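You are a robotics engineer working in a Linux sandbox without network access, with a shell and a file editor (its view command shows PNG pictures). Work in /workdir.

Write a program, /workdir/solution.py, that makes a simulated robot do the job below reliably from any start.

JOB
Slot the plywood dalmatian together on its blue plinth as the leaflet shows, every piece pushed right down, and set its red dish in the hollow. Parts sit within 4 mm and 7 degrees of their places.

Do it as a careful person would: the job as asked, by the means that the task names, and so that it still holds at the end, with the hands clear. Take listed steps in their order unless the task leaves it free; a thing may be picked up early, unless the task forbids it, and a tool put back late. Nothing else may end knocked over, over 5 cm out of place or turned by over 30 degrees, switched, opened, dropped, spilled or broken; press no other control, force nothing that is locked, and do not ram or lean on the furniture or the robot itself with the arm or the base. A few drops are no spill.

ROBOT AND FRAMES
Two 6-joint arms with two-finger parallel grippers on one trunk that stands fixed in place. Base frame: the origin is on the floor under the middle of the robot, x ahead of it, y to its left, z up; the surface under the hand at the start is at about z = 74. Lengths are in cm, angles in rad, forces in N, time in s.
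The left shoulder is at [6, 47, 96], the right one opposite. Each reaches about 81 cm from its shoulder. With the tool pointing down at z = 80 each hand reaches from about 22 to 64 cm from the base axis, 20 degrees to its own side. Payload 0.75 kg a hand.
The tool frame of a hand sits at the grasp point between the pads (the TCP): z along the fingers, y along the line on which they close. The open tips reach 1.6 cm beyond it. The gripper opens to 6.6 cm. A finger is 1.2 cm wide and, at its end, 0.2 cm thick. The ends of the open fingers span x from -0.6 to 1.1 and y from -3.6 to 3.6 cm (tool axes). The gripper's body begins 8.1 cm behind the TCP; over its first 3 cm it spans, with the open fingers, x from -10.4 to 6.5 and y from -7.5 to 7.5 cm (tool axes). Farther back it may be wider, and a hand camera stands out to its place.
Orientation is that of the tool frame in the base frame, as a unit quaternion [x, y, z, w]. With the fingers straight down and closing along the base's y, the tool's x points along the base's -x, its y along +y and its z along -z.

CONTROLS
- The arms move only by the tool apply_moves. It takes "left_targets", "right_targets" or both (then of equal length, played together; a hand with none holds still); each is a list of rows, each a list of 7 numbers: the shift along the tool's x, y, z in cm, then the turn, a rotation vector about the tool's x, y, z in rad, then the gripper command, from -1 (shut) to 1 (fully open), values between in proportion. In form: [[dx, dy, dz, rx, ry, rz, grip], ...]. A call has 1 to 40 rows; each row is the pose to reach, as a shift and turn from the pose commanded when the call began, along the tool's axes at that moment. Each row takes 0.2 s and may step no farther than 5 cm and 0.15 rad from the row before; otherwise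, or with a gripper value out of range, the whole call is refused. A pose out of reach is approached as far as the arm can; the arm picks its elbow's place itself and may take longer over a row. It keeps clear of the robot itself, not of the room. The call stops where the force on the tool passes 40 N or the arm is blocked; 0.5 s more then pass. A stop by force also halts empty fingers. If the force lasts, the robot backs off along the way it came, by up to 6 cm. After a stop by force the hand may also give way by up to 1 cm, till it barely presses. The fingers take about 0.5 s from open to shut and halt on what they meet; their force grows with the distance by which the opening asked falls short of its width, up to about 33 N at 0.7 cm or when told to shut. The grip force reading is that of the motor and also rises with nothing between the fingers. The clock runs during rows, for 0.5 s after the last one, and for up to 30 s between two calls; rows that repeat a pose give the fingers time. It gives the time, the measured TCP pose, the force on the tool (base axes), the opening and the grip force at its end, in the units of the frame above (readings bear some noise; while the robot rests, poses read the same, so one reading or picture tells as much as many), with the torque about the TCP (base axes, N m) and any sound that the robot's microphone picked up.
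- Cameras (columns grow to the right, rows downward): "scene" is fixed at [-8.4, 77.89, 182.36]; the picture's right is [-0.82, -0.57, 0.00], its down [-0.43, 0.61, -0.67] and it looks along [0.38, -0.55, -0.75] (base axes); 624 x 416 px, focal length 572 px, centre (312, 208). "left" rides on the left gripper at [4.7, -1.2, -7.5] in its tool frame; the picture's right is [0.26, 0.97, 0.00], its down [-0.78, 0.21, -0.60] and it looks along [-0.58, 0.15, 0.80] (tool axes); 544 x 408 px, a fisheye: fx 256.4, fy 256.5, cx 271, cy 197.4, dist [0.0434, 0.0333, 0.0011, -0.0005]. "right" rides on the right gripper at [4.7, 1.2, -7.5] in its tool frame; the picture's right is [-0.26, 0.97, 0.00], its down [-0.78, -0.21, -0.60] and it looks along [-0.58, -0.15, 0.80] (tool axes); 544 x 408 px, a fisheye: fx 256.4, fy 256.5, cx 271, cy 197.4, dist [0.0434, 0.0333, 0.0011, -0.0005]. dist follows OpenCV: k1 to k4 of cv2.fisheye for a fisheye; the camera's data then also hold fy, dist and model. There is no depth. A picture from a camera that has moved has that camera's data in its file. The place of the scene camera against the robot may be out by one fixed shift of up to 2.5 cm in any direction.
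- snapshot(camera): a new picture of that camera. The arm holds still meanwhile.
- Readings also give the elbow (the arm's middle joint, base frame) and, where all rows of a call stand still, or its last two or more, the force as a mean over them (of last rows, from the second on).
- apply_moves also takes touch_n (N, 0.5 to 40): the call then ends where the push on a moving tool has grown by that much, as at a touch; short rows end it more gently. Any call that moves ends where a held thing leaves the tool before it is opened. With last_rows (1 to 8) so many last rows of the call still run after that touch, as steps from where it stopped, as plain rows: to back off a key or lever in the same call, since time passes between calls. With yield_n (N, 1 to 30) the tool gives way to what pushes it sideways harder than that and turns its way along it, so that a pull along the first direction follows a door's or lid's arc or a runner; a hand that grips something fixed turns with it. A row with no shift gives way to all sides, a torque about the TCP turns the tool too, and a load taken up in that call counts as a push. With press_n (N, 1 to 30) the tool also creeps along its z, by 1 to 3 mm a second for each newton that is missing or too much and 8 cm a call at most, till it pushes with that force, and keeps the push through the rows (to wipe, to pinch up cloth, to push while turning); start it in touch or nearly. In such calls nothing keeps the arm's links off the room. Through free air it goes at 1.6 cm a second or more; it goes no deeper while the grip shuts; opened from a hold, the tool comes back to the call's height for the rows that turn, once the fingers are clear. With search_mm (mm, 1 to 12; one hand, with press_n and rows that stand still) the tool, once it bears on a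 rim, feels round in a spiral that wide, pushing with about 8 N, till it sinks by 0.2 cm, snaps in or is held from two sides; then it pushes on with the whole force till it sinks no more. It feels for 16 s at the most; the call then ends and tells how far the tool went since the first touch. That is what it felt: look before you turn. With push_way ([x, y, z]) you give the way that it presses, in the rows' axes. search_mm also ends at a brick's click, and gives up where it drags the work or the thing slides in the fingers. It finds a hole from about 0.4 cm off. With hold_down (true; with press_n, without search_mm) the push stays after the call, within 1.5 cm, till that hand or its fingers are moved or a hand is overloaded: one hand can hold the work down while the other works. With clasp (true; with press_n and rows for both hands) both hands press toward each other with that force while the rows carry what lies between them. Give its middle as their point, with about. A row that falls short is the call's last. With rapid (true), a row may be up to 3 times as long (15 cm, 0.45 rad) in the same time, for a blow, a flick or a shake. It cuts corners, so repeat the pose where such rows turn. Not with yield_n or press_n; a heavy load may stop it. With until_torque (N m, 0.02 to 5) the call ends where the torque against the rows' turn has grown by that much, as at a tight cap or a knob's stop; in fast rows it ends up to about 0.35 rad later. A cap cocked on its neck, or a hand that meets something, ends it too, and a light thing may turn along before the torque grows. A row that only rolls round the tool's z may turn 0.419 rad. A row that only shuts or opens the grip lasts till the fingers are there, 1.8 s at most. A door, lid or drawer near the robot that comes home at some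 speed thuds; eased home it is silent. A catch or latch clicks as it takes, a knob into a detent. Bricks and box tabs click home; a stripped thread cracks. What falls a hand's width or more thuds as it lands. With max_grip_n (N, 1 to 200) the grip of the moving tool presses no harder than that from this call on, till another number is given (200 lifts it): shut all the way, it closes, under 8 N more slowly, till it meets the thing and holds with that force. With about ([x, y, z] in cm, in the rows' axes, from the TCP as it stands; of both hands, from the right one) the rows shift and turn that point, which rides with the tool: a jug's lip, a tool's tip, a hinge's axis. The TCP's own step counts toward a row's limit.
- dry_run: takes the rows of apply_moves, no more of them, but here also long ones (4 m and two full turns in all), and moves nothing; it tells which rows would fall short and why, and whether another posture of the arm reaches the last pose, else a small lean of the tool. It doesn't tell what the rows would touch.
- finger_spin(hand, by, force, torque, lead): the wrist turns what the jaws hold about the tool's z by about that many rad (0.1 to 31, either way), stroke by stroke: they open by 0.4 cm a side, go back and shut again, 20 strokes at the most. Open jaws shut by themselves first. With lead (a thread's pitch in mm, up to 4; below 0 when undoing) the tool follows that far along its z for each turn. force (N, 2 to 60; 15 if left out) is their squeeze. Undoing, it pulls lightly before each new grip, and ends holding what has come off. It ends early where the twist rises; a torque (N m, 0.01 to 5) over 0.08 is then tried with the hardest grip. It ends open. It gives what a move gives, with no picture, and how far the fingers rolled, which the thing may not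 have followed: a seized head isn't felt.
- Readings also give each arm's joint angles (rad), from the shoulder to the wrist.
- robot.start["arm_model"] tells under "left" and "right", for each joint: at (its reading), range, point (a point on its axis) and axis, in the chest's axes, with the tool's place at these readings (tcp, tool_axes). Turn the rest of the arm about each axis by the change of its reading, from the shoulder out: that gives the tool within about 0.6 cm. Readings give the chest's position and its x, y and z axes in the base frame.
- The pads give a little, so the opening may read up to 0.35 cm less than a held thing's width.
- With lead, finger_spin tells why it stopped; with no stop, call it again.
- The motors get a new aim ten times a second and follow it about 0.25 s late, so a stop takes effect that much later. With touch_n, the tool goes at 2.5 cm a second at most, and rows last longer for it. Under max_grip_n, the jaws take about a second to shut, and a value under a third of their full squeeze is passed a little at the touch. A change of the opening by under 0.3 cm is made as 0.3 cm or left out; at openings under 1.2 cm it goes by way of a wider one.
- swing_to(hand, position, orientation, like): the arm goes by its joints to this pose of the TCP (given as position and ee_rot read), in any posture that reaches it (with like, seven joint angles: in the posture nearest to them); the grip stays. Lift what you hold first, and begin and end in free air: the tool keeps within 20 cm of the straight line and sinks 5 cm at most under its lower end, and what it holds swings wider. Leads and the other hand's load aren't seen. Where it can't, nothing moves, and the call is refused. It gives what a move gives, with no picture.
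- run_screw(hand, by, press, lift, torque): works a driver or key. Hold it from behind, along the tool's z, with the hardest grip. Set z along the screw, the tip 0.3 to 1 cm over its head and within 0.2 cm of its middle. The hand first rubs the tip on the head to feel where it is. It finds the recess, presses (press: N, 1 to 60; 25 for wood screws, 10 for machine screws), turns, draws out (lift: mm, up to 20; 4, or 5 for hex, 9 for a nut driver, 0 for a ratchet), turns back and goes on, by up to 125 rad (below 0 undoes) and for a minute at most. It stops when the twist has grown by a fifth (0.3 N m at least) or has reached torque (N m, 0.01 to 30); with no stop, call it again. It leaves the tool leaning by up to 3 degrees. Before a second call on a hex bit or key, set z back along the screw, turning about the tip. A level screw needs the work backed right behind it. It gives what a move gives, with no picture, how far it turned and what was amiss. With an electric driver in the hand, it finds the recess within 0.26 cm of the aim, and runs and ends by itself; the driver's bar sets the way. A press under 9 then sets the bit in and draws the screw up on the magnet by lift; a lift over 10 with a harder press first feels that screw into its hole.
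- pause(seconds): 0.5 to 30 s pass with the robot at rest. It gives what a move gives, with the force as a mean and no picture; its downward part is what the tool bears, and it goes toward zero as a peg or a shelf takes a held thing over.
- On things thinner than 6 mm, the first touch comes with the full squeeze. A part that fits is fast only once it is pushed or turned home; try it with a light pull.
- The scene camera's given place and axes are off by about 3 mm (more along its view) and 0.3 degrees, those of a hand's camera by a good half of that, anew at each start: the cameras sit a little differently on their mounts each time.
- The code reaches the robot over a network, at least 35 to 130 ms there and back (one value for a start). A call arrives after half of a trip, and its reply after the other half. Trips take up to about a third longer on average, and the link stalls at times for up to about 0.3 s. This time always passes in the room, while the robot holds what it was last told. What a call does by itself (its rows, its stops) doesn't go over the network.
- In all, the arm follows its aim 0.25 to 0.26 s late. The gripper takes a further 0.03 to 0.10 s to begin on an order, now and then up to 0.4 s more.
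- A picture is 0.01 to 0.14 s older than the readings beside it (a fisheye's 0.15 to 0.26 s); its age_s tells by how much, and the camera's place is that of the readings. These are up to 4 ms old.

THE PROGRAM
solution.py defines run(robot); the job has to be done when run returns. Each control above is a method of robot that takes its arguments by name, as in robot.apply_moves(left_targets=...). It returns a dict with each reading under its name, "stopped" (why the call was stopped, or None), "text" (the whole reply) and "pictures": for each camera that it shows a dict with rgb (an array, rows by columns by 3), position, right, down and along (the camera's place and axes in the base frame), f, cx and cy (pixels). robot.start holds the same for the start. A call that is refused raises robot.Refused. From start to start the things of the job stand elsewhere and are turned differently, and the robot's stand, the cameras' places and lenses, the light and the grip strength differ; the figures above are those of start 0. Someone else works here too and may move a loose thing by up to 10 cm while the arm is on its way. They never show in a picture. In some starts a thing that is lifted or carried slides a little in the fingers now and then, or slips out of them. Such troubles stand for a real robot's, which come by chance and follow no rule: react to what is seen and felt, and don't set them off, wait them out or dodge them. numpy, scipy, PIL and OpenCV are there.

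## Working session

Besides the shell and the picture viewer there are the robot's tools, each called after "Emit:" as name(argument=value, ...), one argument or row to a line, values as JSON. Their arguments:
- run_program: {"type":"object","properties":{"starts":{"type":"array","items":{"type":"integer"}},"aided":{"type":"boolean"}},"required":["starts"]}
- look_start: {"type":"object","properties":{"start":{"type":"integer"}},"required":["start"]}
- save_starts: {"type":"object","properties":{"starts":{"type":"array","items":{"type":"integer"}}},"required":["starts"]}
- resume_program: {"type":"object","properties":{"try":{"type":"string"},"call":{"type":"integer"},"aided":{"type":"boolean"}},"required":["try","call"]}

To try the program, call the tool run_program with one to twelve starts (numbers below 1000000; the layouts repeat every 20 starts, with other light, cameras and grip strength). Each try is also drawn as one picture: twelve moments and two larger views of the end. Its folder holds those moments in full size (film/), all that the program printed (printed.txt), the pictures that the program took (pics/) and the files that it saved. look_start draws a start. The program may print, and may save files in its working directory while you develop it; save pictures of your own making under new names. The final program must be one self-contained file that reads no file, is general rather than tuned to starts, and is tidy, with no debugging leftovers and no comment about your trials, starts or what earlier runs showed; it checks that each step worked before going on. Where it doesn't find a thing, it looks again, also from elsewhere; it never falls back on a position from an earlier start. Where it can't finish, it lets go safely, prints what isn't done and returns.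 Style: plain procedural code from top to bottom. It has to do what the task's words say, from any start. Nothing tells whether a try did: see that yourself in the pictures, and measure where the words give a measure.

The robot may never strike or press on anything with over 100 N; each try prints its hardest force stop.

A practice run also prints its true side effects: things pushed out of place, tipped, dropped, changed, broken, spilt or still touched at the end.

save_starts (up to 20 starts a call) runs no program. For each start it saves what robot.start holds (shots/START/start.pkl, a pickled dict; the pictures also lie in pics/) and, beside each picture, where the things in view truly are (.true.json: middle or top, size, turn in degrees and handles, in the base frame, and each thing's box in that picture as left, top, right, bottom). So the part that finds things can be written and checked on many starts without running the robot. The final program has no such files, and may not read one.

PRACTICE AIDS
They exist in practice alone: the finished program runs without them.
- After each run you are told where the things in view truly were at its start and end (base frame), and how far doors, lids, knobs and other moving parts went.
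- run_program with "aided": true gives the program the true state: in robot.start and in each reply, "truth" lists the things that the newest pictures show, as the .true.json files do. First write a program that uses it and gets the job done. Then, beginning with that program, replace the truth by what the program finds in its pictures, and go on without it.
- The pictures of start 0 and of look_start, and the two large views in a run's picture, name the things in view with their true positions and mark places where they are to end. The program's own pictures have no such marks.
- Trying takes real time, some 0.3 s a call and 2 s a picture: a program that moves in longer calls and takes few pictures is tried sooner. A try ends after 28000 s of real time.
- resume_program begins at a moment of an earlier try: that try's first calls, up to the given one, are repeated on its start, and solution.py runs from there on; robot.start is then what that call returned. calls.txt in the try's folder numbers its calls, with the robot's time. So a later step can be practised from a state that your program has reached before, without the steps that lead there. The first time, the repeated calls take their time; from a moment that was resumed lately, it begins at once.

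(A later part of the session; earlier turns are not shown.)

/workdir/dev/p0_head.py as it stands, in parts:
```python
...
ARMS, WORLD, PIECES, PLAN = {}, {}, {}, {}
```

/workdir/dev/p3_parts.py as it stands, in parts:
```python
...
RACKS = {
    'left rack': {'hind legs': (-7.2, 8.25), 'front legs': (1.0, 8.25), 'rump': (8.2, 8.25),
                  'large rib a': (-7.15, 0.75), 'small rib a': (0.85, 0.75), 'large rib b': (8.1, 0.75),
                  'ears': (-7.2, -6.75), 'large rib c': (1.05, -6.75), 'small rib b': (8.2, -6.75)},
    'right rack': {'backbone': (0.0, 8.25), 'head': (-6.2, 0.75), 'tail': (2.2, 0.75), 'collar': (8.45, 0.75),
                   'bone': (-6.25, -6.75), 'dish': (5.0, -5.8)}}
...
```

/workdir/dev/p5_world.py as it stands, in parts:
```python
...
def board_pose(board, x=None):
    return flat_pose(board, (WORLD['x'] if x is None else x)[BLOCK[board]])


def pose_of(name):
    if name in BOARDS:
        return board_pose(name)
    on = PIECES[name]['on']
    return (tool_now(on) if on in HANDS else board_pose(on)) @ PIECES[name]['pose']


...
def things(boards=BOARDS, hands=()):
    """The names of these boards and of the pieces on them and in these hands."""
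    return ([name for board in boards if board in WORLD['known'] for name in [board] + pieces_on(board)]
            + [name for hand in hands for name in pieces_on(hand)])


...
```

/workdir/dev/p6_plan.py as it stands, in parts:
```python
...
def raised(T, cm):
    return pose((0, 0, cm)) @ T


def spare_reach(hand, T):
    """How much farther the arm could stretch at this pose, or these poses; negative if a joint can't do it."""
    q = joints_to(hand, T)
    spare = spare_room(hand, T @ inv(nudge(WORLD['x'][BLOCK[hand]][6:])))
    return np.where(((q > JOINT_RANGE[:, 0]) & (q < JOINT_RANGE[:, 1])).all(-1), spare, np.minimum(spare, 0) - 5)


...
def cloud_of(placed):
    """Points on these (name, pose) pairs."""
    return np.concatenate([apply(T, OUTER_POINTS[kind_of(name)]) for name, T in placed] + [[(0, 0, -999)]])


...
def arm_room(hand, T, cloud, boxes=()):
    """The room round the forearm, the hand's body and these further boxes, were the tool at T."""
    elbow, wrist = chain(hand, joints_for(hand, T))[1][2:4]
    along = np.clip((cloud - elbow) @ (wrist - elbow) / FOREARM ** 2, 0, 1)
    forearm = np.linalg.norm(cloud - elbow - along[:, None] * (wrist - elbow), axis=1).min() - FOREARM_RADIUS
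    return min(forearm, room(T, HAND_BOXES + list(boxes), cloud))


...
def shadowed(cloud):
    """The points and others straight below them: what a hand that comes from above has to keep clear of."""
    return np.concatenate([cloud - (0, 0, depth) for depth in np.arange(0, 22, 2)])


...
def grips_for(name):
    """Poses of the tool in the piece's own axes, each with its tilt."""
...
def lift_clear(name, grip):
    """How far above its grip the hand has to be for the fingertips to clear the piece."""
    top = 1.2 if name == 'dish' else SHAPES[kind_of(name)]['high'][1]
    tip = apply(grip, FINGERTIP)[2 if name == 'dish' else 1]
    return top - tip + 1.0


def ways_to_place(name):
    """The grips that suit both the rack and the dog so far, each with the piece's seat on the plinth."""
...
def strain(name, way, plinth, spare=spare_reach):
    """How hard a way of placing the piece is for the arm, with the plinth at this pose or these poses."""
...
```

```bash
cd /workdir && cat dev/p6_plan.py dev/p7_push.py
```

```text
# ---------------------------------------------------------------- reach and room

JOINT_RANGE = np.array([(-3, 3), (-1.7, 1.19), (0, 2.8), (-2.8, 2.8), (0.25, 2.15), (-2.9, 2.9)])
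HAND_BOXES = [((2.8, -3.5, -11), (7.0, 3.5, -6.8)), ((-10.4, -7.5, -11.1), (6.5, 7.5, -8.1)),
              ((-5, -5, -25), (5, 5, -11))]
FINGER_BOXES = [((-0.25, -0.55, 0.9), (1.05, 0.55, 1.7)), ((-0.7, -1, -0.3), (1.35, 1, 0.9)),
                ((-1.3, -1.55, -1.7), (1.7, 1.55, -0.3)), ((-1.8, -2.1, -3.2), (2.1, 2.1, -1.7)),
                ((-2.8, -3.6, -8.1), (2.8, 3.6, -3.2))]
FOREARM_RADIUS = 4.5
OUT_OF_REACH = 300
CORNERS = np.array([(x, y, z) for x in (0, 1) for y in (0, 1) for z in (0, 1)])


def raised(T, cm):
    return pose((0, 0, cm)) @ T


def spare_reach(hand, T):
    """How much farther the arm could stretch at this pose, or these poses; negative if a joint can't do it."""
    q = joints_to(hand, T)
    spare = spare_room(hand, T @ inv(nudge(WORLD['x'][BLOCK[hand]][6:])))
    return np.where(((q > JOINT_RANGE[:, 0]) & (q < JOINT_RANGE[:, 1])).all(-1), spare, np.minimum(spare, 0) - 5)


def outer_points(kind):
    shape = SHAPES[kind]
    if kind in ('plinth', 'rack'):
        u, v = np.meshgrid(*np.linspace(shape['low'], shape['high'], 16).T[:2])
        return np.c_[u.ravel(), v.ravel(), np.full(u.size, shape['high'][2])]
    line = along_outline(shape['outline'], 0.8)[0]
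    return np.c_[line, np.full(len(line), 1.2 if kind == 'dish' else 0)]


OUTER_POINTS = {kind: outer_points(kind) for kind in SHAPES}


def cloud_of(placed):
    """Points on these (name, pose) pairs."""
    return np.concatenate([apply(T, OUTER_POINTS[kind_of(name)]) for name, T in placed] + [[(0, 0, -999)]])


def cloud_now():
    return cloud_of([(name, pose_of(name)) for name in things()])


def finger_boxes(opening):
    return [(np.add(low, (0, -opening / 2, 0)), np.add(high, (0, opening / 2, 0))) for low, high in FINGER_BOXES]


def distance(T, boxes, cloud):
    """The least distance from these boxes, given in the frame T, to the points."""
    low, high = np.array(boxes, float).transpose(1, 0, 2)
    points = apply(inv(T), cloud)[:, None]
    beyond = np.maximum(low - points, points - high)
    return (np.linalg.norm(np.maximum(beyond, 0), axis=2) + np.minimum(beyond.max(2), 0)).min()


def off_leaflet(points):
    return 0.9 * (WORLD['back'] - points[..., 0]) + 0.43 * (points[..., 2] - TABLE_Z)


def room(T, boxes, cloud):
    """The least distance from these boxes, given in the frame T, to the points, the table and the leaflet."""
    corners = apply(T, np.concatenate([low + CORNERS * np.subtract(high, low) for low, high in boxes]))
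    return min(distance(T, boxes, cloud), corners[:, 2].min() - TABLE_Z, off_leaflet(corners).min())


def arm_room(hand, T, cloud, boxes=()):
    """The room round the forearm, the hand's body and these further boxes, were the tool at T."""
    elbow, wrist = chain(hand, joints_for(hand, T))[1][2:4]
    along = np.clip((cloud - elbow) @ (wrist - elbow) / FOREARM ** 2, 0, 1)
    forearm = np.linalg.norm(cloud - elbow - along[:, None] * (wrist - elbow), axis=1).min() - FOREARM_RADIUS
    return min(forearm, room(T, HAND_BOXES + list(boxes), cloud))


def room_now(hand, T, cloud):
    """The room round the arm and what it holds, were the tool at T."""
    least = arm_room(hand, T, cloud, finger_boxes(max(ARMS[hand]['opening'], ARMS[hand]['grip'])))
    for name in pieces_on(hand):
        shape = SHAPES[kind_of(name)]
        least = min(least, room(T @ PIECES[name]['pose'], [(shape['low'], shape['high'])], cloud))
    return least


def shadowed(cloud):
    """The points and others straight below them: what a hand that comes from above has to keep clear of."""
    return np.concatenate([cloud - (0, 0, depth) for depth in np.arange(0, 22, 2)])


def within_reach(hand, T):
    """The pose, drawn level toward the shoulder as far as the arm needs."""
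    T = T.copy()
    for _ in range(60):
        if spare_stretch(hand, T) > 0.7:
            break
        T[:2, 3] -= 0.5 * unit(wrist_of(hand, T)[:2])
    return T


def leaned_in(hand, T):
    """The pose, leaned about the fingertips toward the shoulder by the few degrees that the arm may need."""
    tip = pose(apply(T, FINGERTIP))
    for _ in range(6):
        if min(spare_reach(hand, T), spare_reach(hand, raised(T, 4))) > 0.8:
            break
        axis = np.cross(unit(wrist_of(hand, T) * (1, 1, 0)), (0, 0, 1))
        T = tip @ nudge(np.r_[0, 0, 0, np.radians(axis)]) @ inv(tip) @ T
    return T


def clear_above(hand, T, cm):
    """The lowest pose, at least this far above T, that the arm reaches with room round the hand."""
    cloud = cloud_now()
    for height in cm + np.arange(12):
        above = within_reach(hand, raised(T, height))
        if arm_room(hand, above, cloud, finger_boxes(ARMS[hand]['grip'])) > -0.3:
            break
    return above


def straight(hand, A, B, step=2.0):
    """Joint readings along the straight line from one true pose of the tool to another."""
    d = gap(A, B)
    n = int(max(np.linalg.norm(d[:3]) / step, np.linalg.norm(d[3:]) / 0.1)) + 1
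    return [joints_to(hand, A @ nudge(d * k / n)) for k in range(1, n + 1)]


def go(robot, hand, T, step=2.0, **options):
    return follow(robot, hand, straight(hand, tool_now(hand), T, step), **options)


def travel(robot, hand, goal):
    """Goes up, across and down to the goal, as low as keeps the hand and its load clear of things."""
    start, cloud = tool_now(hand), cloud_now()
    ends = [(T[:2, 3], room_now(hand, T, cloud)) for T in (start, goal)]
    best = (np.inf, None)
    for height in max(start[2, 3], goal[2, 3]) + np.array([0, 2, 4, 7, 10, 14, 18]):
        A, B = (within_reach(hand, raised(T, height - T[2, 3])) for T in (start, goal))
        a, b = joints_to(hand, A), joints_to(hand, B)
        n = int(max(np.abs(b - a)[:3].max() / 0.06, np.abs(b - a).max() / 0.11)) + 1
        path = straight(hand, start, A) + list(np.linspace(a, b, n + 1)[1:]) + straight(hand, B, goal)
        lack = 0
        for q in path + list(np.add(path[1:], path[:-1]) / 2):
            T = true_tool(hand, q)
            wanted = min([2.5] + [there - 0.3 + 0.6 * np.linalg.norm(T[:2, 3] - at) for at, there in ends])
            lack += max(wanted - room_now(hand, T, cloud), 0) ** 2
        best = min(best, (lack, path), key=lambda item: item[0])
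        if lack < 0.05:
            break
    if best[0] > 1: DEBUG('TIGHT', hand, best[0], [round(float(e[1]), 1) for e in ends], len(LOG))
    arrived = follow(robot, hand, best[1])
    if arrived and np.linalg.norm(gap(goal, tool_now(hand))[:3]) > 1.2:
        go(robot, hand, goal)
    return np.linalg.norm(gap(goal, tool_now(hand))[:3]) < 1.5


def glide(robot, hand, T, points, hop=0.0, **options):
    """A short slow move that brings these points of the tool where they are with the tool at T.

    A slight turn is left as it is. With a hop the tool comes from that far above, so that its joints go on
    without turning back when it is lowered next.
    """
    now, pivot = tool_now(hand), pose(np.mean(points, 0))
    d = gap(now @ pivot, T @ pivot)
    allowed = 0.015 / np.ptp(points, axis=0).max(initial=2)
    d[3:] *= np.clip(1 - allowed / max(np.linalg.norm(d[3:]), 1e-9), 0, 1)
    T = now @ pivot @ nudge(d) @ inv(pivot)
    path = straight(hand, now, raised(T, hop), 0.6 if hop else 0.25)
    return follow(robot, hand, path + (straight(hand, raised(T, hop), T, 0.25) if hop else []), **options)


def settle(robot, hand, T, points, tolerance, tries=4, **options):
    """Corrects until these points of the tool are within the tolerance of where they are with the tool at T."""
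    for attempt in range(tries):
        miss = apply(T, points) - apply(tool_now(hand), points)
        if np.abs(miss * (1, 1, 0.4)).max() < tolerance * (1 + attempt / tries):
            return
        glide(robot, hand, T, points, **options)


# ---------------------------------------------------------------- choosing grips

def grips_for(name):
    """Poses of the tool in the piece's own axes, each with its tilt."""
    if name == 'dish':
        tools = [(leaning((0, 0, 0.3), bearing, tilt), tilt) for bearing in range(0, 360, 20) for tilt in (10, 20, 30)]
    else:
        grips = GRIPS[kind_of(name)]
        grips = grips if name in LENGTHWISE else grips + [(-u, v, -way) for u, v, way in grips]
        tools = [(pose(rotation=UPRIGHT.T) @ leaning((u, 0, v), 90 - 90 * way, tilt), tilt)
                 for u, v, way in grips for tilt in range(5, 55, 5)]
    return [(T @ pose(-FINGERTIP), tilt) for T, tilt in tools]


def lift_clear(name, grip):
    """How far above its grip the hand has to be for the fingertips to clear the piece."""
    top = 1.2 if name == 'dish' else SHAPES[kind_of(name)]['high'][1]
    tip = apply(grip, FINGERTIP)[2 if name == 'dish' else 1]
    return top - tip + 1.0


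def ways_to_place(name):
    """The grips that suit both the rack and the dog so far, each with the piece's seat on the plinth."""
    hand, order = hand_for(name), list(STEPS)
    earlier = order[:order.index(name)]
    rack = PIECES[name]['on']
    on_rack = cloud_of([(other, pose_of(other)) for other in things([rack]) if other not in earlier + [name]])
    on_dog = cloud_of([(other, seated(other)) for other in earlier] + [('plinth', np.eye(4))])
    boxes = HAND_BOXES + FINGER_BOXES[3:]
    ways = []
    for grip, tilt in grips_for(name):
        T = pose_of(name) @ grip
        reach = min(spare_reach(hand, T), spare_reach(hand, raised(T, lift_clear(name, grip))))
        free = min(room(T, boxes, on_rack), distance(T, HAND_BOXES, cloud_of([(name, pose_of(name))])))
        for way in range(0, 360, 20) if name == 'dish' else (1,) if name in LENGTHWISE else (1, -1):
            seat = seated(name, way)
            if free > 0.5 and reach > -1.5 and distance(seat @ grip, boxes, on_dog) > 0.5:
                ways.append({'grip': grip, 'seat': seat, 'tilt': tilt, 'reach': max(reach, 1 + reach / 3)})
    return ways


def strain(name, way, plinth, spare=spare_reach):
    """How hard a way of placing the piece is for the arm, with the plinth at this pose or these poses."""
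    reach = way['reach']
    for height in (0, JOINTS[kind_of(name)][1][0] + 1.2):
        reach = np.minimum(reach, spare(hand_for(name), plinth @ raised(way['seat'] @ way['grip'], height)))
    return (12 * np.exp(-np.maximum(reach, 0) / 2) + (OUT_OF_REACH - 20 * np.minimum(reach, 0)) * (reach < 0.5)
            + abs(way['tilt'] - 25) / 10 + 0.1 * abs(way['grip'][0, 3]))


def best_way(name):
    """The grip and seat that the arm reaches with most ease and room, or None."""
    hand, plinth, best = hand_for(name), board_pose('plinth'), (OUT_OF_REACH, None)
    racks, dog = (cloud_of([(other, pose_of(other)) for other in things(boards) if other != name])
                  for boards in (RACKS, ['plinth']))
    for cost, way in sorted(((strain(name, way, plinth), way) for way in ways_to_place(name)), key=lambda item: item[0]):
        if cost > best[0]:
            break
        free = min(arm_room(hand, plinth @ way['seat'] @ way['grip'], racks),
                   arm_room(hand, pose_of(name) @ way['grip'], shadowed(dog)))
        if free > 0.3:
            best = min(best, (cost + 4 * max(2.5 - free, 0), way), key=lambda item: item[0])
    return best[1]


# ---------------------------------------------------------------- sliding the plinth within reach of both arms

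PLACE_LOW, PLACE_STEP, PLACE_COUNT = np.array([14, -20, 0]), np.array([1, 1, np.pi / 36]), (54, 52, 72)
SPACE_LOW, SPACE_COUNT = np.array([-15, -55, TABLE_Z]), (120, 125, 30)
HEADINGS = 24
OVERHANG = 4.5
PUSH_HEIGHT = 1.5
STAND_OFF = 1.0
NOWHERE = (150, 0, 0)
RACK_BLOCKS = np.concatenate([BLOCK[rack] for rack in RACKS])

# Where the shut fingertips may push on the plinth's sides: u, v and the outward bearing.
CONTACTS = ([(u, 6.5 * s, 90 * s) for u in (-13.3, -10, -7, -4.5, -2, 0, 2, 4.5, 7, 10, 13.3) for s in (1, -1)]
            + [(15 * s, v, 90 - 90 * s) for v in (-5.2, -2.6, 0, 2.6, 5.2) for s in (1, -1)])


def stance_for(out, along, roll=0):
    """The shut tool against a side that faces +x, its wrist leaning outward and along the side by these slopes."""
    T = leaning((0, 0, 0), bearing_of((out, along)), np.degrees(np.arctan(np.hypot(out, along))))
    T = T @ pose(rotation=turn('z', roll)) @ pose(-FINGERTIP)
    hull = apply(T, np.r_[FINGER_HULLS[0], FINGER_HULLS[0] * (1, -1, 1)])
    points = np.linspace(hull[:, None], hull[None], 50).reshape(-1, 3)
    return pose((-points[points[:, 2] < 2.8 - PUSH_HEIGHT, 0].min(), 0, 0)) @ T


GOOD_STANCES = ([stance_for(out, s * along) for out, along in [(0.45, 0), (0.45, 0.5), (0.25, 0), (0.25, 0.3), (0.75, 0),
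                                                                (0.25, 0.8), (0.8, 0.6)] for s in (1, -1)[:1 + (along > 0)]]
                + [stance_for(out, 0, roll) for out in (0.45, 0.25) for roll in (60, -60, 110, -110)])
STANCES = GOOD_STANCES + [stance_for(*slopes) for slopes in [(-0.01, 0), (0, 0.5), (0, -0.5), (-0.2, 0), (-0.2, 0.4),
                                                             (-0.2, -0.4), (-0.4, 0), (-0.4, 0.4), (-0.4, -0.4)]]
PUSHERS = [(hand, stance) for stance in STANCES for hand in HANDS]


# The stages of the work: the last piece on the plinth in each, and the cost of a push then.
STAGES = {'dish': 8.0, 'tail': 15.0, 'ears': 60.0}


def stage_before(name):
    order = list(STEPS)
    return 'dish' if name == 'dish' else 'tail' if order.index(name) <= order.index('head') else 'ears'


def contact_pose(contact, off=0.0):
    """The frame of a contact on the plinth's side, x outward."""
    u, v, bearing = contact
    return pose((u, v, PUSH_HEIGHT - 1.4), turn('z', bearing)) @ pose((off, 0, 0))


def slide_of(contact, length):
    """How the plinth moves (u, v, yaw) when it is pushed that far at this contact."""
    u, v, bearing = contact
    force = -turn('z', bearing)[:2, 0]
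    angle = length * (0.089 if bearing % 180 else 0.07) * np.tanh((u * force[1] - v * force[0]) / 11)
    return np.r_[turn('z', np.degrees(angle / 2))[:2, :2] @ force * length * np.sinc(angle / 2 / np.pi), angle]


def shifted(places, slide):
    c, s = np.cos(places[..., 2]), np.sin(places[..., 2])
    return places + np.stack([c * slide[0] - s * slide[1], s * slide[0] + c * slide[1], 0 * c + slide[2]], -1)


def leeway(places):
    """How far the plinth at these places is from the racks, the leaflet, the robot and too much overhang."""
    x, y, yaw = places.T
    (a, b), (p, q) = SHAPES['plinth']['high'][:2], SHAPES['rack']['high'][:2]
    span = a * np.abs(np.cos(yaw)) + b * np.abs(np.sin(yaw))
    least = np.min([WORLD['back'] - x - span, x - WORLD['front'] - np.maximum(span - OVERHANG, 4), x - span - 15.5], 0)
    for rack in RACKS:
        rx, ry, turned = WORLD['x'][BLOCK[rack]]
        c, s = np.abs(np.cos(yaw - turned)), np.abs(np.sin(yaw - turned))
        apart = [np.abs((x - rx) * np.cos(angle) + (y - ry) * np.sin(angle)) - width for angle, width in [
            (yaw, a + p * c + q * s), (yaw + np.pi / 2, b + p * s + q * c),
            (turned, p + a * c + b * s), (turned + np.pi / 2, q + a * s + b * c)]]
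        least = np.minimum(least, np.max(apart, 0))
    return least


def pusher_map():
    """For each outward heading and place of the fingertips, a bit for each pusher that can stand there."""
    space = np.stack(np.indices(SPACE_COUNT), -1) + SPACE_LOW
    free = np.ones(SPACE_COUNT, bool)
    cells = np.round(cloud_of([(name, pose_of(name)) for name in things(RACKS)])[:-1] - SPACE_LOW).astype(int)
    free[tuple(np.clip(cells, 0, np.subtract(SPACE_COUNT, 1)).T)] = False
    clear = np.minimum(ndimage.distance_transform_edt(free), off_leaflet(space))
    nx, ny = SPACE_COUNT[0] - 40, SPACE_COUNT[1] - 40
    tips = space[20:-20, 20:-20, 0] + (0, 0, PUSH_HEIGHT)
    hull = np.concatenate([np.mgrid[[slice(a, b, 1j * (int((b - a) / 3) + 2)) for a, b in zip(*box)]].reshape(3, -1).T
                           for box in HAND_BOXES[:2] + FINGER_BOXES])
    bits = np.zeros((HEADINGS, nx, ny), np.int64)
    for heading in range(HEADINGS):
        for k, stance in enumerate(STANCES):
            T = pose(rotation=turn('z', heading * 360 / HEADINGS)) @ stance
            cells = np.unique(np.round(apply(T, hull) + (20, 20, PUSH_HEIGHT)).astype(int), axis=0)
            roomy = np.min([clear[i:i + nx, j:j + ny, max(z, 0)] for i, j, z in cells], 0) > 1.2
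            tools = np.tile(T, (roomy.sum(), 1, 1))
            tools[:, :3, 3] += tips[roomy]
            for hand in HANDS:
                bits[heading][roomy] |= (spare_reach(hand, tools) > 1.2) * (1 << 2 * k + HANDS.index(hand))
    return bits


def pushers_at(places, contact, off):
    bits = PLAN['bits']
    x, y, yaw = shifted(places, np.r_[contact_pose(contact, off)[:2, 3], np.radians(contact[2])]).T
    i, j = (np.clip(np.round(value - low - 20).astype(int), 0, n - 1)
            for value, low, n in zip((x, y), SPACE_LOW, bits.shape[1:]))
    return bits[np.round(yaw / (2 * np.pi) * HEADINGS).astype(int) % HEADINGS, i, j]


def clear_of_dog(stage):
    """For each contact, a bit for each pusher that comes down to it without touching the dog."""
    built = list(STEPS)[1:list(STEPS).index(stage) + 1]
    dog = shadowed(cloud_of([(name, seated(name)) for name in built])[::2])
    return {contact: sum(3 << 2 * k for k, stance in enumerate(STANCES)
                         if distance(contact_pose(contact) @ stance, HAND_BOXES + FINGER_BOXES, dog) > 1.2)
            for contact in CONTACTS}


CLEAR_OF_DOG = {stage: clear_of_dog(stage) for stage in STAGES}


def strokes_from(places, stage, stride, least_leeway):
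    """Every push from these places: the stroke, which places allow it, where it leads, its cost and its pushers."""
    at_first = leeway(places)
    for contact in CONTACTS:
        pushers = CLEAR_OF_DOG[stage][contact] & pushers_at(places, contact, STAND_OFF)
        k = np.nonzero(pushers)[0]
        pushers, before, cost = pushers[k], at_first[k], np.full(len(k), STAGES[stage])
        for length in np.arange(stride, 12.1, stride):
            after = shifted(places[k], slide_of(contact, length))
            pushers, spare = pushers & pushers_at(after, contact, 0), leeway(after)
            awkward = pushers % 4 ** len(GOOD_STANCES) == 0
            cost = cost + stride * (0.4 + 0.7 * awkward + 1.7 * np.maximum(0.8 + 0.1 * length - spare, 0) ** 2)
            good = (pushers > 0) & (spare > np.minimum(before - 0.1, least_leeway))
            k, pushers, before, cost = k[good], pushers[good], spare[good], cost[good]
            yield (contact, length), k, after[good], cost, pushers


def blend(places):
    """The matrix that interpolates the plan's values to these places. The last value stands for blocked places."""
    at, numbers = (places - PLACE_LOW) / PLACE_STEP, PLAN['numbers']
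    low = np.floor(at).astype(int)
    cells = np.array([numbers[np.ravel_multi_index((low + corner).T, PLACE_COUNT, mode=('clip', 'clip', 'wrap'))]
                      for corner in CORNERS]).T
    weights = np.array([np.abs(1 - corner - (at - low)).prod(1) for corner in CORNERS], np.float32).T * (cells >= 0)
    weights += 1e-5
    weights /= weights.sum(1, keepdims=True)
    return sparse.csr_matrix((weights.ravel(), cells.ravel() % (numbers.max() + 2), 8 * np.arange(len(places) + 1)),
                             (len(places), numbers.max() + 2))


def hardship(name, places):
    plinths, ways = flat_pose('plinth', places), PLAN['ways'][name]
    return 7 * np.min([strain(name, way, plinths, spare_room) for way in ways] + [np.full(len(places), 3e3)], 0)


def plan_pushes(names):
    """For each of these steps and each place of the plinth, the least cost of all pushes and steps from there on."""
    places = np.indices(PLACE_COUNT).reshape(3, -1).T * PLACE_STEP + PLACE_LOW
    free = leeway(places) > 0
    places, numbers = np.r_[places[free], [NOWHERE]], np.where(free, np.cumsum(free) - 1, -1).astype(np.int32)
    PLAN.update(bits=pusher_map(), numbers=numbers, racks=WORLD['x'][RACK_BLOCKS], ways={}, before={}, after={},
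                barred=[])
    value, stage = 3 * np.maximum(1 - leeway(places), 0) ** 2, None
    for name in reversed(names):
        if stage_before(name) != stage:
            stage = stage_before(name)
            edges = [(k, blend(after), cost) for _, k, after, cost, _ in strokes_from(places, stage, 1.5, 0) if len(k)]
        PLAN['ways'][name], PLAN['after'][name] = ways_to_place(name)[::17 if name == 'dish' else 1], value
        value = value + hardship(name, places)
        for _ in range(12):
            previous = value.copy()
            for k, leads, cost in edges:
                value[k] = np.minimum(value[k], cost + leads @ value)
            if (previous - value).max() < 2:
                break
        PLAN['before'][name] = value
    for axis in (1, 2):
        PLAN['bits'] |= np.roll(PLAN['bits'], 1, axis) | np.roll(PLAN['bits'], -1, axis)


def stroke_path(place, stroke, stance):
    """The tool's poses for a push: above its start, at its start, along it, drawn back, and above its end."""
    contact, length = stroke
    steps = round(length + 10 * abs(slide_of(*stroke)[2]))
    plinths = [flat_pose('plinth', shifted(place, slide_of(contact, s))) for s in np.linspace(0, length, steps + 1)]
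    first, last = (plinths[k] @ contact_pose(contact, STAND_OFF) @ stance for k in (0, -1))
    return [raised(first, 3.5), first] + [T @ contact_pose(contact) @ stance for T in plinths] + [last, raised(last, 3)]


def next_push(name, last_hand):
    """The hand, stroke and stance of the best push before this step, or None if the plinth is best left alone."""
    places, value = WORLD['x'][None, BLOCK['plinth']], PLAN['before'][name]
    stay = hardship(name, places) + blend(places) @ PLAN['after'][name]
    options = []
    for stroke, k, after, cost, pushers in strokes_from(places, stage_before(name), 0.75, -0.5):
        if len(k):
            cost = cost + blend(after) @ value
            options += [(cost[0] + 2 * (hand != last_hand) + 0.1 * number, hand, stroke, stance)
                        for number, (hand, stance) in enumerate(PUSHERS) if pushers[0] >> number & 1 and cost < stay]
    racks = cloud_of([(other, pose_of(other)) for other in things(RACKS)])
    dog = cloud_of([(other, pose_of(other)) for other in pieces_on('plinth')])
    for cost, hand, stroke, stance in sorted(options, key=lambda option: option[0]):
        path = stroke_path(places[0], stroke, stance)
        if ((hand, stroke[0]) not in PLAN['barred'] and spare_reach(hand, np.array(path)).min() > 0.5
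                and all(arm_room(hand, T, racks, FINGER_BOXES) > 0.4 for T in path)
                and all(arm_room(hand, T, dog) > 0.7 for T in path[:3])):
            here = blend(places).indices
            value[here] = np.maximum(value[here], cost + 5)
            return hand, stroke, stance
    return None
```

```bash
cd /workdir && cat dev/off.py | head -40; cat dev/simpush.py; grep -E "=====|PUSH|survey" runs/023_start12/debug.txt | cut -c1-220
```

```text
import pickle,time,json,glob,sys
from PIL import Image
for f in ('p0_head','p1_vision','p2_arm','p3_parts','p4_motion','p5_world','p6_plan','p7_push'):
    try: exec(open(f'/workdir/dev/{f}.py').read())
    except FileNotFoundError: pass
_s=open('/workdir/dev/lib.py').read(); exec(_s[_s.index('np.set_print'):_s.index("exec(open('/workdir/dev/p2")])
class Replay:
    def __init__(s,run):
        s.L=pickle.load(open(f'/workdir/runs/{run}/log.pkl','rb')); s.start=s.L[0][1]; s.i=0
    def next(s):
        while s.i+1<len(s.L):
            s.i+=1; t,r,c=s.L[s.i]
            if 'left_position' in r: note_readings(r)
            if t.startswith('snap'): return take_view(s,list(r['pictures'])[0])
    def snapshot(s,camera): return s.L[s.i][1]
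exec(open('/workdir/dev/off.py').read())
import os; os.chdir('/workdir'); sys.path.insert(0,'/workdir/dev')
from feas import layout
def setup(s):
    for h in HANDS: ARMS[h]={'residue':np.eye(4),'opening':0}
    start_world(); lay=layout(s)
    for b,k in zip(BOARDS,'PLR'): WORLD['x'][BLOCK[b]]=np.array(lay[k])*(1,1,np.pi/180)
    WORLD['known']=set(BOARDS); WORLD['front']=lay['L'][0]-20; WORLD['back']=lay['L'][0]+19.5
if __name__=='__main__':
  rng=np.random.default_rng(0); ims=[]
  for s in map(int,sys.argv[1:]):
    setup(s); t=time.time()
    plan_pushes(list(STEPS)); t1=time.time(); v0=blend(WORLD['x'][None,24:27])@PLAN['before']['dish']
    hand=None; P=WORLD['x'][24:27].copy(); o=[]
    im=np.full((300,400,3),255,np.uint8); px=lambda p:np.round(np.c_[200-(p[:,1]-5)*4,300-(p[:,0]-10)*4]).astype(np.int32)
    def box(T,k,c,w=1): cv2.polylines(im,[px(apply(T,np.c_[SHAPES[k]['outline'],np.zeros(4)]))],True,c,w); cv2.circle(im,tuple(px(apply(T,[(-11,-3,0)]))[0]),2,c,-1)
    for r in RACKS: box(board_pose(r),'rack',(150,100,0),2)
    for x in (WORLD['front'],WORLD['back']): cv2.polylines(im,[px(np.array([(x,-50),(x,60)]))],False,(0,150,0))
    box(board_pose('plinth'),'plinth',(255,0,0),2); l0=leeway(P[None])[0]; worst=9
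    st={}
    for name in STEPS:
      for n in range(30):
        r=next_push(name,hand)
        if r is None: break
        hand,stroke,stance=r; P=WORLD['x'][24:27]; path=stroke_path(P,stroke,stance)
        sl=slide_of(stroke[0],stroke[1]+0.15+0.3*rng.normal())*(1+rng.normal(size=3)*[0,0,.1])+rng.normal(size=3)*[.04,.04,.003]*stroke[1]; WORLD['x'][24:27]=shifted(P,sl); worst=min(worst,leeway(WORLD['x'][None,24:27])[0])
        o.append((f'[{name}]' if n==0 and name!='dish' else '')+f'{hand[0]}{stroke[1]:g}'); box(board_pose('plinth'),'plinth',(180,180,180)); cv2.polylines(im,[px(np.array([apply(T,FINGERTIP) for T in path]))],False,(255,0,255) if hand=='left' else (0,0,0),2)
      B=board_pose('plinth'); w=best_way(name)
      st[name]=w and round(float(min(w['reach'],spare_reach(hand_for(name),B@raised(w['seat']@w['grip'],JOINTS[kind_of(name)][1][0]+1.2)))),1)
      if n: box(B,'plinth',(0,0,255),2)
    cv2.putText(im,str(s),(5,20),0,.7,(0,0,0),2); ims.append(im)
    print(s,f'{t1-t:.0f}+{time.time()-t1:.0f}s',v0.round(),'lee',round(l0,1),round(worst,1),len(o),' '.join(o),WORLD['x'][24:27]*[1,1,57.3],sorted(st.items(),key=lambda i:i[1] or -1)[:3],flush=True)
  montage(ims,5)
survey [[ 52.92   3.22 212.05]
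PUSH 33 right ((0, 6.5, 90), np.float64(6.0)) [8] [ 53.06   3.34 212.31] [-0. -6.  0.] [-0.05 -6.38  0.15] [2.45]
PUSH 49 left ((-15, -5.2, 180), np.float64(4.5)) [22] [ 49.73   8.86 212.53] [4.49 0.31 7.95] [4.22 0.41 6.79] [1.17]
PUSH 61 left ((13.3, -6.5, -90), np.float64(2.25)) [0] [ 46.48   6.25 219.37] [-0.19  2.24  9.6 ] [-0.31  2.5  10.61] [3.14]
PUSH 82 left ((-15, -5.2, 180), np.float64(8.25)) [16] [ 48.42   4.41 229.7 ] [ 8.16  1.04 14.57] [ 9.16  1.06 12.03] [0.88]
PUSH 92 right ((15, 5.2, 0), np.float64(1.5)) [0] [ 43.2   -3.29 241.72] [-1.5  -0.03  2.65] [-2.05 -0.1   3.59] [0.51]
PUSH 106 left ((-10, 6.5, 90), np.float64(4.5)) [26] [ 44.16  -1.41 245.05] [ 0.64 -4.44 16.54] [ 0.05 -1.69  5.22] [1.34]
PUSH 116 left ((-15, -5.2, 180), np.float64(2.25)) [0] [ 42.69  -0.86 250.53] [2.25 0.08 3.97] [2.35 0.21 4.7 ] [0.4]
PUSH 129 right ((-4.5, 6.5, 90), np.float64(3.0)) [8] [ 42.18  -3.06 255.1 ] [ 0.16 -2.99  5.93] [ 0.11 -2.71  6.54] [1.41]
===== dish (30, 17.7, array([-0.08, -0.43,  1.95])) 280.40 130
PUSH 165 right ((15, -2.6, 0), np.float64(3.0)) [6] [ 39.49  -2.43 261.75] [-3.    0.07 -2.79] [-3.38  0.16 -2.81] [1.37]
===== front legs (25, 4.1, array([-0.59,  9.49,  0.  ])) 353.60 166
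===== hind legs (30, 3.8, array([-0.74,  9.45,  0.  ])) 412.10 194
===== backbone None 472.60 225
```

```bash
cd /workdir && cat dev/p5_world.py
```

```text
# ---------------------------------------------------------------- where things are

# One Kalman filter holds each arm's joint and tool offsets and each board's x, y and yaw.
BLOCK = {'left': np.arange(0, 12), 'right': np.arange(12, 24), 'plinth': np.arange(24, 27),
         'left rack': np.arange(27, 30), 'right rack': np.arange(30, 33)}
BOARDS = ('plinth', 'left rack', 'right rack')
ARM_SIGMA = np.r_[0.02, 0.025, 0.035, 0.05, 0.05, 0.04, spread(0.4, 0.6)]
BODY_SWAY = np.r_[0.15, 0.04, 0.02, np.radians([0.3, 0.1, 0.2])]
MODEL_NOISE = spread(0.07, 0.15)


def start_world():
    WORLD.update(x=np.zeros(33), P=np.diag(np.r_[ARM_SIGMA, ARM_SIGMA, np.ones(9)] ** 2), known=set(),
                 front=0.0, back=np.inf, hand=None)
    PLAN.clear()
    PIECES.update({name: {'on': rack, 'pose': racked(rack, name), 'done': False, 'amiss': False, 'allowed': 0.6,
                          'tries': 0} for rack in RACKS for name in RACKS[rack]})
    for hand in HANDS:
        q = joints_for(hand, leaning((40, -15 * SENSE[hand], 85), 180, 0))
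        update_world(lambda x: (true_tool(hand, q, x) - chain(hand, q)[0])[:3, 3], BLOCK[hand], np.eye(3) * 0.7 ** 2)


def true_tool(hand, q, x=None):
    offsets = (WORLD['x'] if x is None else x)[BLOCK[hand]]
    return chain(hand, q + offsets[:6])[0] @ nudge(offsets[6:])


def tool_now(hand):
    """The tool's true pose, including what the last picture showed beyond the model."""
    return true_tool(hand, ARMS[hand]['q']) @ ARMS[hand]['residue']


def joints_to(hand, T):
    """The joint readings at which the tool truly has this pose."""
    offsets = WORLD['x'][BLOCK[hand]]
    return joints_for(hand, T @ inv(nudge(offsets[6:]) @ ARMS[hand]['residue'])) - offsets[:6]


def flat_pose(board, place):
    """The pose of a board that lies on the table at this place (x, y, yaw), or at these places."""
    x, y, yaw = np.moveaxis(place, -1, 0)
    T = np.zeros(x.shape + (4, 4)) + pose((0, 0, TABLE_Z + SHAPES[kind_of(board)]['high'][2]))
    T[..., 0, 3], T[..., 1, 3] = x, y
    T[..., 0, 0], T[..., 1, 1], T[..., 1, 0], T[..., 0, 1] = np.cos(yaw), np.cos(yaw), np.sin(yaw), -np.sin(yaw)
    return T


def board_pose(board, x=None):
    return flat_pose(board, (WORLD['x'] if x is None else x)[BLOCK[board]])


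def pose_of(name):
    if name in BOARDS:
        return board_pose(name)
    on = PIECES[name]['on']
    return (tool_now(on) if on in HANDS else board_pose(on)) @ PIECES[name]['pose']


def pieces_on(holder):
    return [name for name, piece in PIECES.items() if piece['on'] == holder]


def things(boards=BOARDS, hands=()):
    """The names of these boards and of the pieces on them and in these hands."""
    return ([name for board in boards if board in WORLD['known'] for name in [board] + pieces_on(board)]
            + [name for hand in hands for name in pieces_on(hand)])


def bodies_of(names):
    return [(SHAPES[kind_of(name)], pose_of(name)) for name in names]


def slopes(function, x, columns):
    J = np.zeros((len(function(x)), len(x)))
    J[:, columns] = np.array([function(x + 1e-5 * np.eye(len(x))[k]) - function(x) for k in columns]).T / 1e-5
    return J


def update_world(error, columns, noise):
    """An iterated Kalman update toward error(x) = 0."""
    prior, P = WORLD['x'], WORLD['P']
    x = prior
    for _ in range(3):
        J = slopes(error, x, columns)
        S = J @ P @ J.T + noise
        news = -error(x) - J @ (prior - x)
        gain = P @ J.T @ np.linalg.inv(S)
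        x, before = prior + gain @ news, x
        if np.abs(x - before).max() < 2e-3:
            break
    WORLD.update(x=x, P=P - gain @ S @ gain.T)


def loosen(board, cm, degrees, at=None):
    """Adds doubt to a board's pose, and sets it if it is given."""
    k = BLOCK[board]
    WORLD['P'][k, k] += np.array([cm, cm, np.radians(degrees)]) ** 2
    if at is not None:
        WORLD['x'][k] = at


def take_view(robot, hand):
    arm = ARMS[hand]
    picture = robot.snapshot(camera=hand)['pictures'][hand]
    if 'mount' not in arm:
        arm['mount'] = inv(arm['read']) @ camera_pose(picture)
    return dict(make_view(picture, arm['mount'], arm['opening']), hand=hand, q=arm['q'])


def camera_now(hand):
    return tool_now(hand) @ ARMS[hand]['mount']


def share_found(result, members, least=25):
    return result['hits'][members].sum() / max(result['count'][members].sum(), least)


def register(view, board, slack=None, camera=None):
    """Fits a board with its pieces to a view and learns from it. Gives the fit, or None if they aren't there.

    slack: for some pieces, how far each may be off its pose on the board. One piece may be missing altogether.
    """
    hand, names = view['hand'], things(hands=[view['hand']])
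    wanted = [names.index(name) for name in things([board])]
    columns = np.r_[BLOCK[hand], BLOCK[board]]

    def tool_on_board(x):
        return inv(board_pose(board, x)) @ true_tool(hand, view['q'], x)

    expected = tool_on_board(WORLD['x'])
    J = slopes(lambda x: gap(expected, tool_on_board(x)), WORLD['x'], columns)
    sigma = 1.5 * np.sqrt(np.diag(J @ WORLD['P'] @ J.T)) + spread(0.2, 0.6)
    dog = [names.index(name) for name in pieces_on(board) if board == 'plinth' and STEPS[name][2]]
    loose = [(board_pose(board) @ pose((0, 0, 9)), dog, BODY_SWAY)] if dog else []
    loose += [(pose_of(name) @ joint_frame(name), [names.index(name)], play) for name, play in (slack or {}).items()]
    fits = []
    for search, wider in [(False, 1)] * int(camera is not None or sigma[:3].max() < 0.5) + [(True, 1), (True, 1.6)]:
        result = fit(view, camera_now(hand) if camera is None else camera, sigma * wider, bodies_of(names), wanted,
                     loose, search)
        fits.append((2 * result['hits'].sum() - result['count'].sum() - 15 * wider, result))
        if share_found(result, wanted) > 0.7:
            break
    result = max(fits, key=lambda item: item[0])[1]
    worst = max(wanted[1:], key=lambda k: result['count'][k] - 2 * result['hits'][k], default=None)
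    if max(share_found(result, wanted, 50), share_found(result, [k for k in wanted if k != worst], 100)) < 0.58:
        return None
    seen = inv(board_pose(board)) @ result['camera'] @ inv(ARMS[hand]['mount'])
    result.update(names=names, board=board_pose(board))
    update_world(lambda x: gap(seen, tool_on_board(x)), columns, result['doubt'][:6, :6] + np.diag(MODEL_NOISE ** 2))
    ARMS[hand]['residue'] = inv(tool_on_board(WORLD['x'])) @ seen
    return result


# ---------------------------------------------------------------- finding the boards

MAP_X, MAP_Y = np.arange(5, 90, 0.5), np.arange(-70, 70, 0.5)


def colour_masks(rgb):
    """Blue, wood and mat pixels, after taking out the colour cast that the mat shows."""
    log = np.log(cv2.GaussianBlur(rgb.astype(np.float32), (0, 0), 1.2) + 8)
    warm, cool = log[..., 0] - log[..., 1], log[..., 2] - log[..., 1]
    mat = (warm < -0.17) & (cool < 0.08)
    if mat.sum() > 3000:
        warm = warm - np.clip(np.median(warm[mat]) + 0.4, -0.1, 0.1)
        cool = cool - np.clip(np.median(cool[mat]) + 0.15, -0.1, 0.1)
    return {'plinth': (cool - warm > 0.4) & (cool > 0.13), 'rack': (warm > 0.1) & (warm < 0.6) & (cool < -0.22),
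            'mat': (warm < -0.2) & (cool < 0.05)}


def map_points(z):
    return np.stack(np.meshgrid(MAP_X, MAP_Y, z, indexing='ij'), -1)[:, :, 0]


def from_above(view, camera, image, z):
    """An image of the view laid on the level z; not a number where the view doesn't show it."""
    pixels = to_pixels(view['picture'], apply(inv(camera), map_points(z)))
    return np.where(read_at(view['free'].astype(np.float32), pixels) > 0.9,
                    read_at(image.astype(np.float32), pixels), np.nan)


def likely_places(view, board):
    """Poses (x, y, yaw) of the board at the patch of its colour and size, each way round."""
    kind = kind_of(board)
    masks = colour_masks(view['picture']['rgb'])
    other = masks['mat'] | masks['rack' if kind == 'plinth' else 'plinth']
    evidence = from_above(view, camera_now(view['hand']), masks[kind] * 1.2 - other * 0.8 - 0.2, TABLE_Z + 2)
    evidence = np.nan_to_num(evidence).astype(np.float32)
    if kind == 'rack':
        evidence[:, MAP_Y * SENSE[board.split()[0]] > 12] = 0
    half = SHAPES[kind]['high'][:2]
    offsets = np.stack(np.mgrid[-42:43, -42:43], -1) * 0.5
    best = (0.35 * 16 * half.prod(), None)
    for yaw in np.arange(0, 180, 3):
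        beyond = (np.abs(offsets @ turn('z', yaw)[:2, :2]) - half).max(-1)
        score = (cv2.filter2D(evidence, -1, (beyond < 0).astype(np.float32))
                 - cv2.filter2D(np.maximum(evidence, 0), -1, ((beyond > 0.8) & (beyond < 3)).astype(np.float32)))
        i, j = np.unravel_index(score.argmax(), score.shape)
        best = max(best, (score[i, j], (MAP_X[i], MAP_Y[j], yaw)), key=lambda item: item[0])
    if best[1] is None:
        return []
    x, y, yaw = best[1]
    return [np.array([x, y, np.radians(yaw + extra)]) for extra in np.arange(0, 360, 180 if kind == 'plinth' else 90)]


def detect(view, board):
    """Looks for a board anywhere in the view. Tells whether it was found beyond doubt."""
    camera, tries = camera_now(view['hand']), []
    for place in likely_places(view, board):
        T = flat_pose(board, place)
        pixels = to_pixels(view['picture'], apply(inv(camera) @ T, OUTER_POINTS[kind_of(board)]))
        if read_at(view['free'].astype(np.float32), pixels[None]).mean() < 0.8:
            return False
        bodies = [(SHAPES[kind_of(board)], T)]
        bodies += [(SHAPES[kind_of(name)], T @ PIECES[name]['pose']) for name in pieces_on(board)]
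        result = fit(dict(view, pivot=inv(camera) @ T), camera, spread(1.2, 3.5), bodies, range(len(bodies)))
        as_before = board in WORLD['known'] and np.cos(place[2] - WORLD['x'][BLOCK[board]][2]) > 0.75
        tries.append((2 * result['hits'].sum() - result['count'].sum() + 25 * as_before, place, result))
    tries.sort(key=lambda item: -item[0])
    if not tries:
        return False
    score, place, result = tries[0]
    if score < max(50, tries[1][0] + 20) or np.trace(result['doubt'][:3, :3]) > 0.7 ** 2:
        return False
    before = WORLD['x'].copy(), WORLD['P'].copy(), set(WORLD['known'])
    loosen(board, 5, 12, place)
    WORLD['known'].add(board)
    if register(view, board, camera=result['camera']) is None:
        WORLD['x'], WORLD['P'], WORLD['known'] = before
        return False
    return True


def find_table_ends(views):
    """The table's front edge and the leaflet's foot are where the mat between the racks begins and ends."""
    middle = np.mean([board_pose(rack)[:2, 3] for rack in RACKS], 0)
    lane = np.abs(MAP_Y - middle[1]) < 12
    points = map_points(TABLE_Z)[:, lane]
    seen, mat = np.zeros((2, len(MAP_X)))
    for view in views:
        camera = true_tool(view['hand'], view['q']) @ ARMS[view['hand']]['mount']
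        laid = from_above(view, camera, colour_masks(view['picture']['rgb'])['mat'], TABLE_Z)[:, lane]
        hidden = cast(camera[:3, 3], unit(points - camera[:3, 3]).reshape(-1, 3), bodies_of(things()))[2] >= 0
        laid[hidden.reshape(laid.shape)] = np.nan
        seen, mat = seen + np.isfinite(laid).sum(1), mat + np.nansum(laid, 1)
    score = np.r_[0, np.cumsum(2 * mat / (seen + 5) - 0.9 * seen / (seen + 5) - 0.1)]
    k = np.searchsorted(MAP_X, middle[0])
    WORLD['front'], WORLD['back'] = MAP_X[score[:k].argmin()], MAP_X[k + score[k:].argmax() - 1]
```

```bash
cd /workdir && cat > /tmp/bb.py <<'E'
exec(open('/workdir/dev/off.py').read())
import sys
def load(run,i):
    a,w,p=pickle.load(open(f'/workdir/runs/{run}/state_{i}.pkl','rb')); ARMS.update(a); WORLD.update(w); PIECES.update(p)
import glob,re
run='023_start12'
for f in sorted(glob.glob(f'/workdir/runs/{run}/state_*.pkl'),key=lambda s:int(re.findall(r'_(\d+).pkl',s)[0])):
    i=int(re.findall(r'_(\d+).pkl',f)[0]); load(run,i)
    print(i,WORLD['x'][24:].round(2),WORLD['x'][12:24].round(3))
    name='backbone';hand='right'
    out=[]
    for grip,tilt in grips_for(name):
        T=pose_of(name)@grip
        r=min(spare_reach(hand,T),spare_reach(hand,raised(T,lift_clear(name,grip))))
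        out.append((round(float(r),2),tilt,grip[:3,3].round(1).tolist()))
    print(sorted(out,reverse=True)[:8])
    ways=ways_to_place(name)
    pl=board_pose('plinth')
    racks, dog = (cloud_of([(other, pose_of(other)) for other in things(boards) if other != name]) for boards in (RACKS, ['plinth']))
    for w in ways: print('   ',w['tilt'],w['grip'][:3,3].round(1),round(w['reach'],2),strain(name,w,pl).round(1),[spare_reach(hand,pl@raised(w['seat']@w['grip'],h)).round(1) for h in (0,5)],arm_room(hand, pl @ w['seat'] @ w['grip'], racks).round(1),arm_room(hand, pose_of(name) @ w['grip'], shadowed(dog)).round(1))
E
python3 /tmp/bb.py
```

```text
18 [ 52.92   3.22   3.7   53.67  36.54   4.72  56.77 -24.59   4.68] [ 0.01 -0.    0.01 -0.01 -0.04 -0.04  0.31  0.04 -0.17 -0.   -0.01 -0.  ]
[(0.42, 30, [5.9, 3.3, 0.0]), (0.41, 35, [6.1, 3.3, 0.0]), (0.31, 25, [5.8, 3.3, 0.0]), (0.29, 40, [6.2, 3.2, 0.0]), (0.1, 35, [3.8, 3.3, 0.0]), (0.09, 20, [5.6, 3.4, 0.0]), (0.04, 45, [6.3, 3.1, 0.0]), (0.04, 40, [3.9, 3.2, 0.0])]
    30 [3.6 3.3 0. ] 1.01 8.1 [np.float64(3.5), np.float64(2.8)] 13.7 4.0
    20 [5.6 3.4 0. ] 1.03 8.2 [np.float64(2.3), np.float64(1.4)] 15.1 4.7
    25 [5.8 3.3 0. ] 1.1 7.5 [np.float64(4.0), np.float64(3.1)] 14.4 4.4
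    30 [5.9 3.3 0. ] 1.14 7.9 [np.float64(5.6), np.float64(4.9)] 13.7 4.0
    35 [6.1 3.3 0. ] 1.14 8.4 [np.float64(7.2), np.float64(6.6)] 13.0 3.7
    40 [6.2 3.2 0. ] 1.1 9.1 [np.float64(8.6), np.float64(8.2)] 12.1 3.3
    45 [6.3 3.1 0. ] 1.01 9.9 [np.float64(9.9), np.float64(9.8)] 11.3 2.9
155 [ 39.51  -2.43   4.57  53.7   36.85   4.72  57.03 -24.4    4.68] [ 0.01  0.   -0.   -0.01 -0.04 -0.04  0.2   0.12 -0.3   0.    0.   -0.  ]
[(-0.08, 30, [5.9, 3.3, 0.0]), (-0.1, 35, [6.1, 3.3, 0.0]), (-0.18, 25, [5.8, 3.3, 0.0]), (-0.23, 40, [6.2, 3.2, 0.0]), (-5.39, 20, [5.6, 3.4, 0.0]), (-5.41, 35, [3.8, 3.3, 0.0]), (-5.45, 30, [3.6, 3.3, 0.0]), (-5.48, 40, [3.9, 3.2, 0.0])]
    25 [5.8 3.3 0. ] 0.94 8.1 [np.float64(15.4), np.float64(14.2)] 14.0 4.1
    30 [5.9 3.3 0. ] 0.97 8.5 [np.float64(16.8), np.float64(15.7)] 13.2 3.8
    35 [6.1 3.3 0. ] 0.97 9.0 [np.float64(18.0), np.float64(17.2)] 12.4 3.4
    40 [6.2 3.2 0. ] 0.92 9.7 [np.float64(19.2), np.float64(18.5)] 11.5 3.0
193 [ 40.13   0.8    4.51  53.65  36.77   4.72  57.   -24.43   4.68] [ 0.01  0.    0.   -0.01 -0.04 -0.04  0.21  0.12 -0.32  0.    0.   -0.  ]
[(-5.04, 30, [5.9, 3.3, 0.0]), (-5.06, 35, [6.1, 3.3, 0.0]), (-5.14, 25, [5.8, 3.3, 0.0]), (-5.19, 40, [6.2, 3.2, 0.0]), (-5.35, 20, [5.6, 3.4, 0.0]), (-5.36, 35, [3.8, 3.3, 0.0]), (-5.41, 30, [3.6, 3.3, 0.0]), (-5.44, 45, [6.3, 3.1, 0.0])]
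224 [ 40.15   0.7    4.51  53.62  36.68   4.72  56.97 -24.49   4.68] [ 0.01  0.    0.   -0.01 -0.04 -0.04  0.24  0.09 -0.33  0.    0.   -0.  ]
[(-5.0, 35, [6.1, 3.3, 0.0]), (-5.0, 30, [5.9, 3.3, 0.0]), (-5.08, 25, [5.8, 3.3, 0.0]), (-5.12, 40, [6.2, 3.2, 0.0]), (-5.28, 20, [5.6, 3.4, 0.0]), (-5.3, 35, [3.8, 3.3, 0.0]), (-5.35, 30, [3.6, 3.3, 0.0]), (-5.37, 40, [3.9, 3.2, 0.0])]
```

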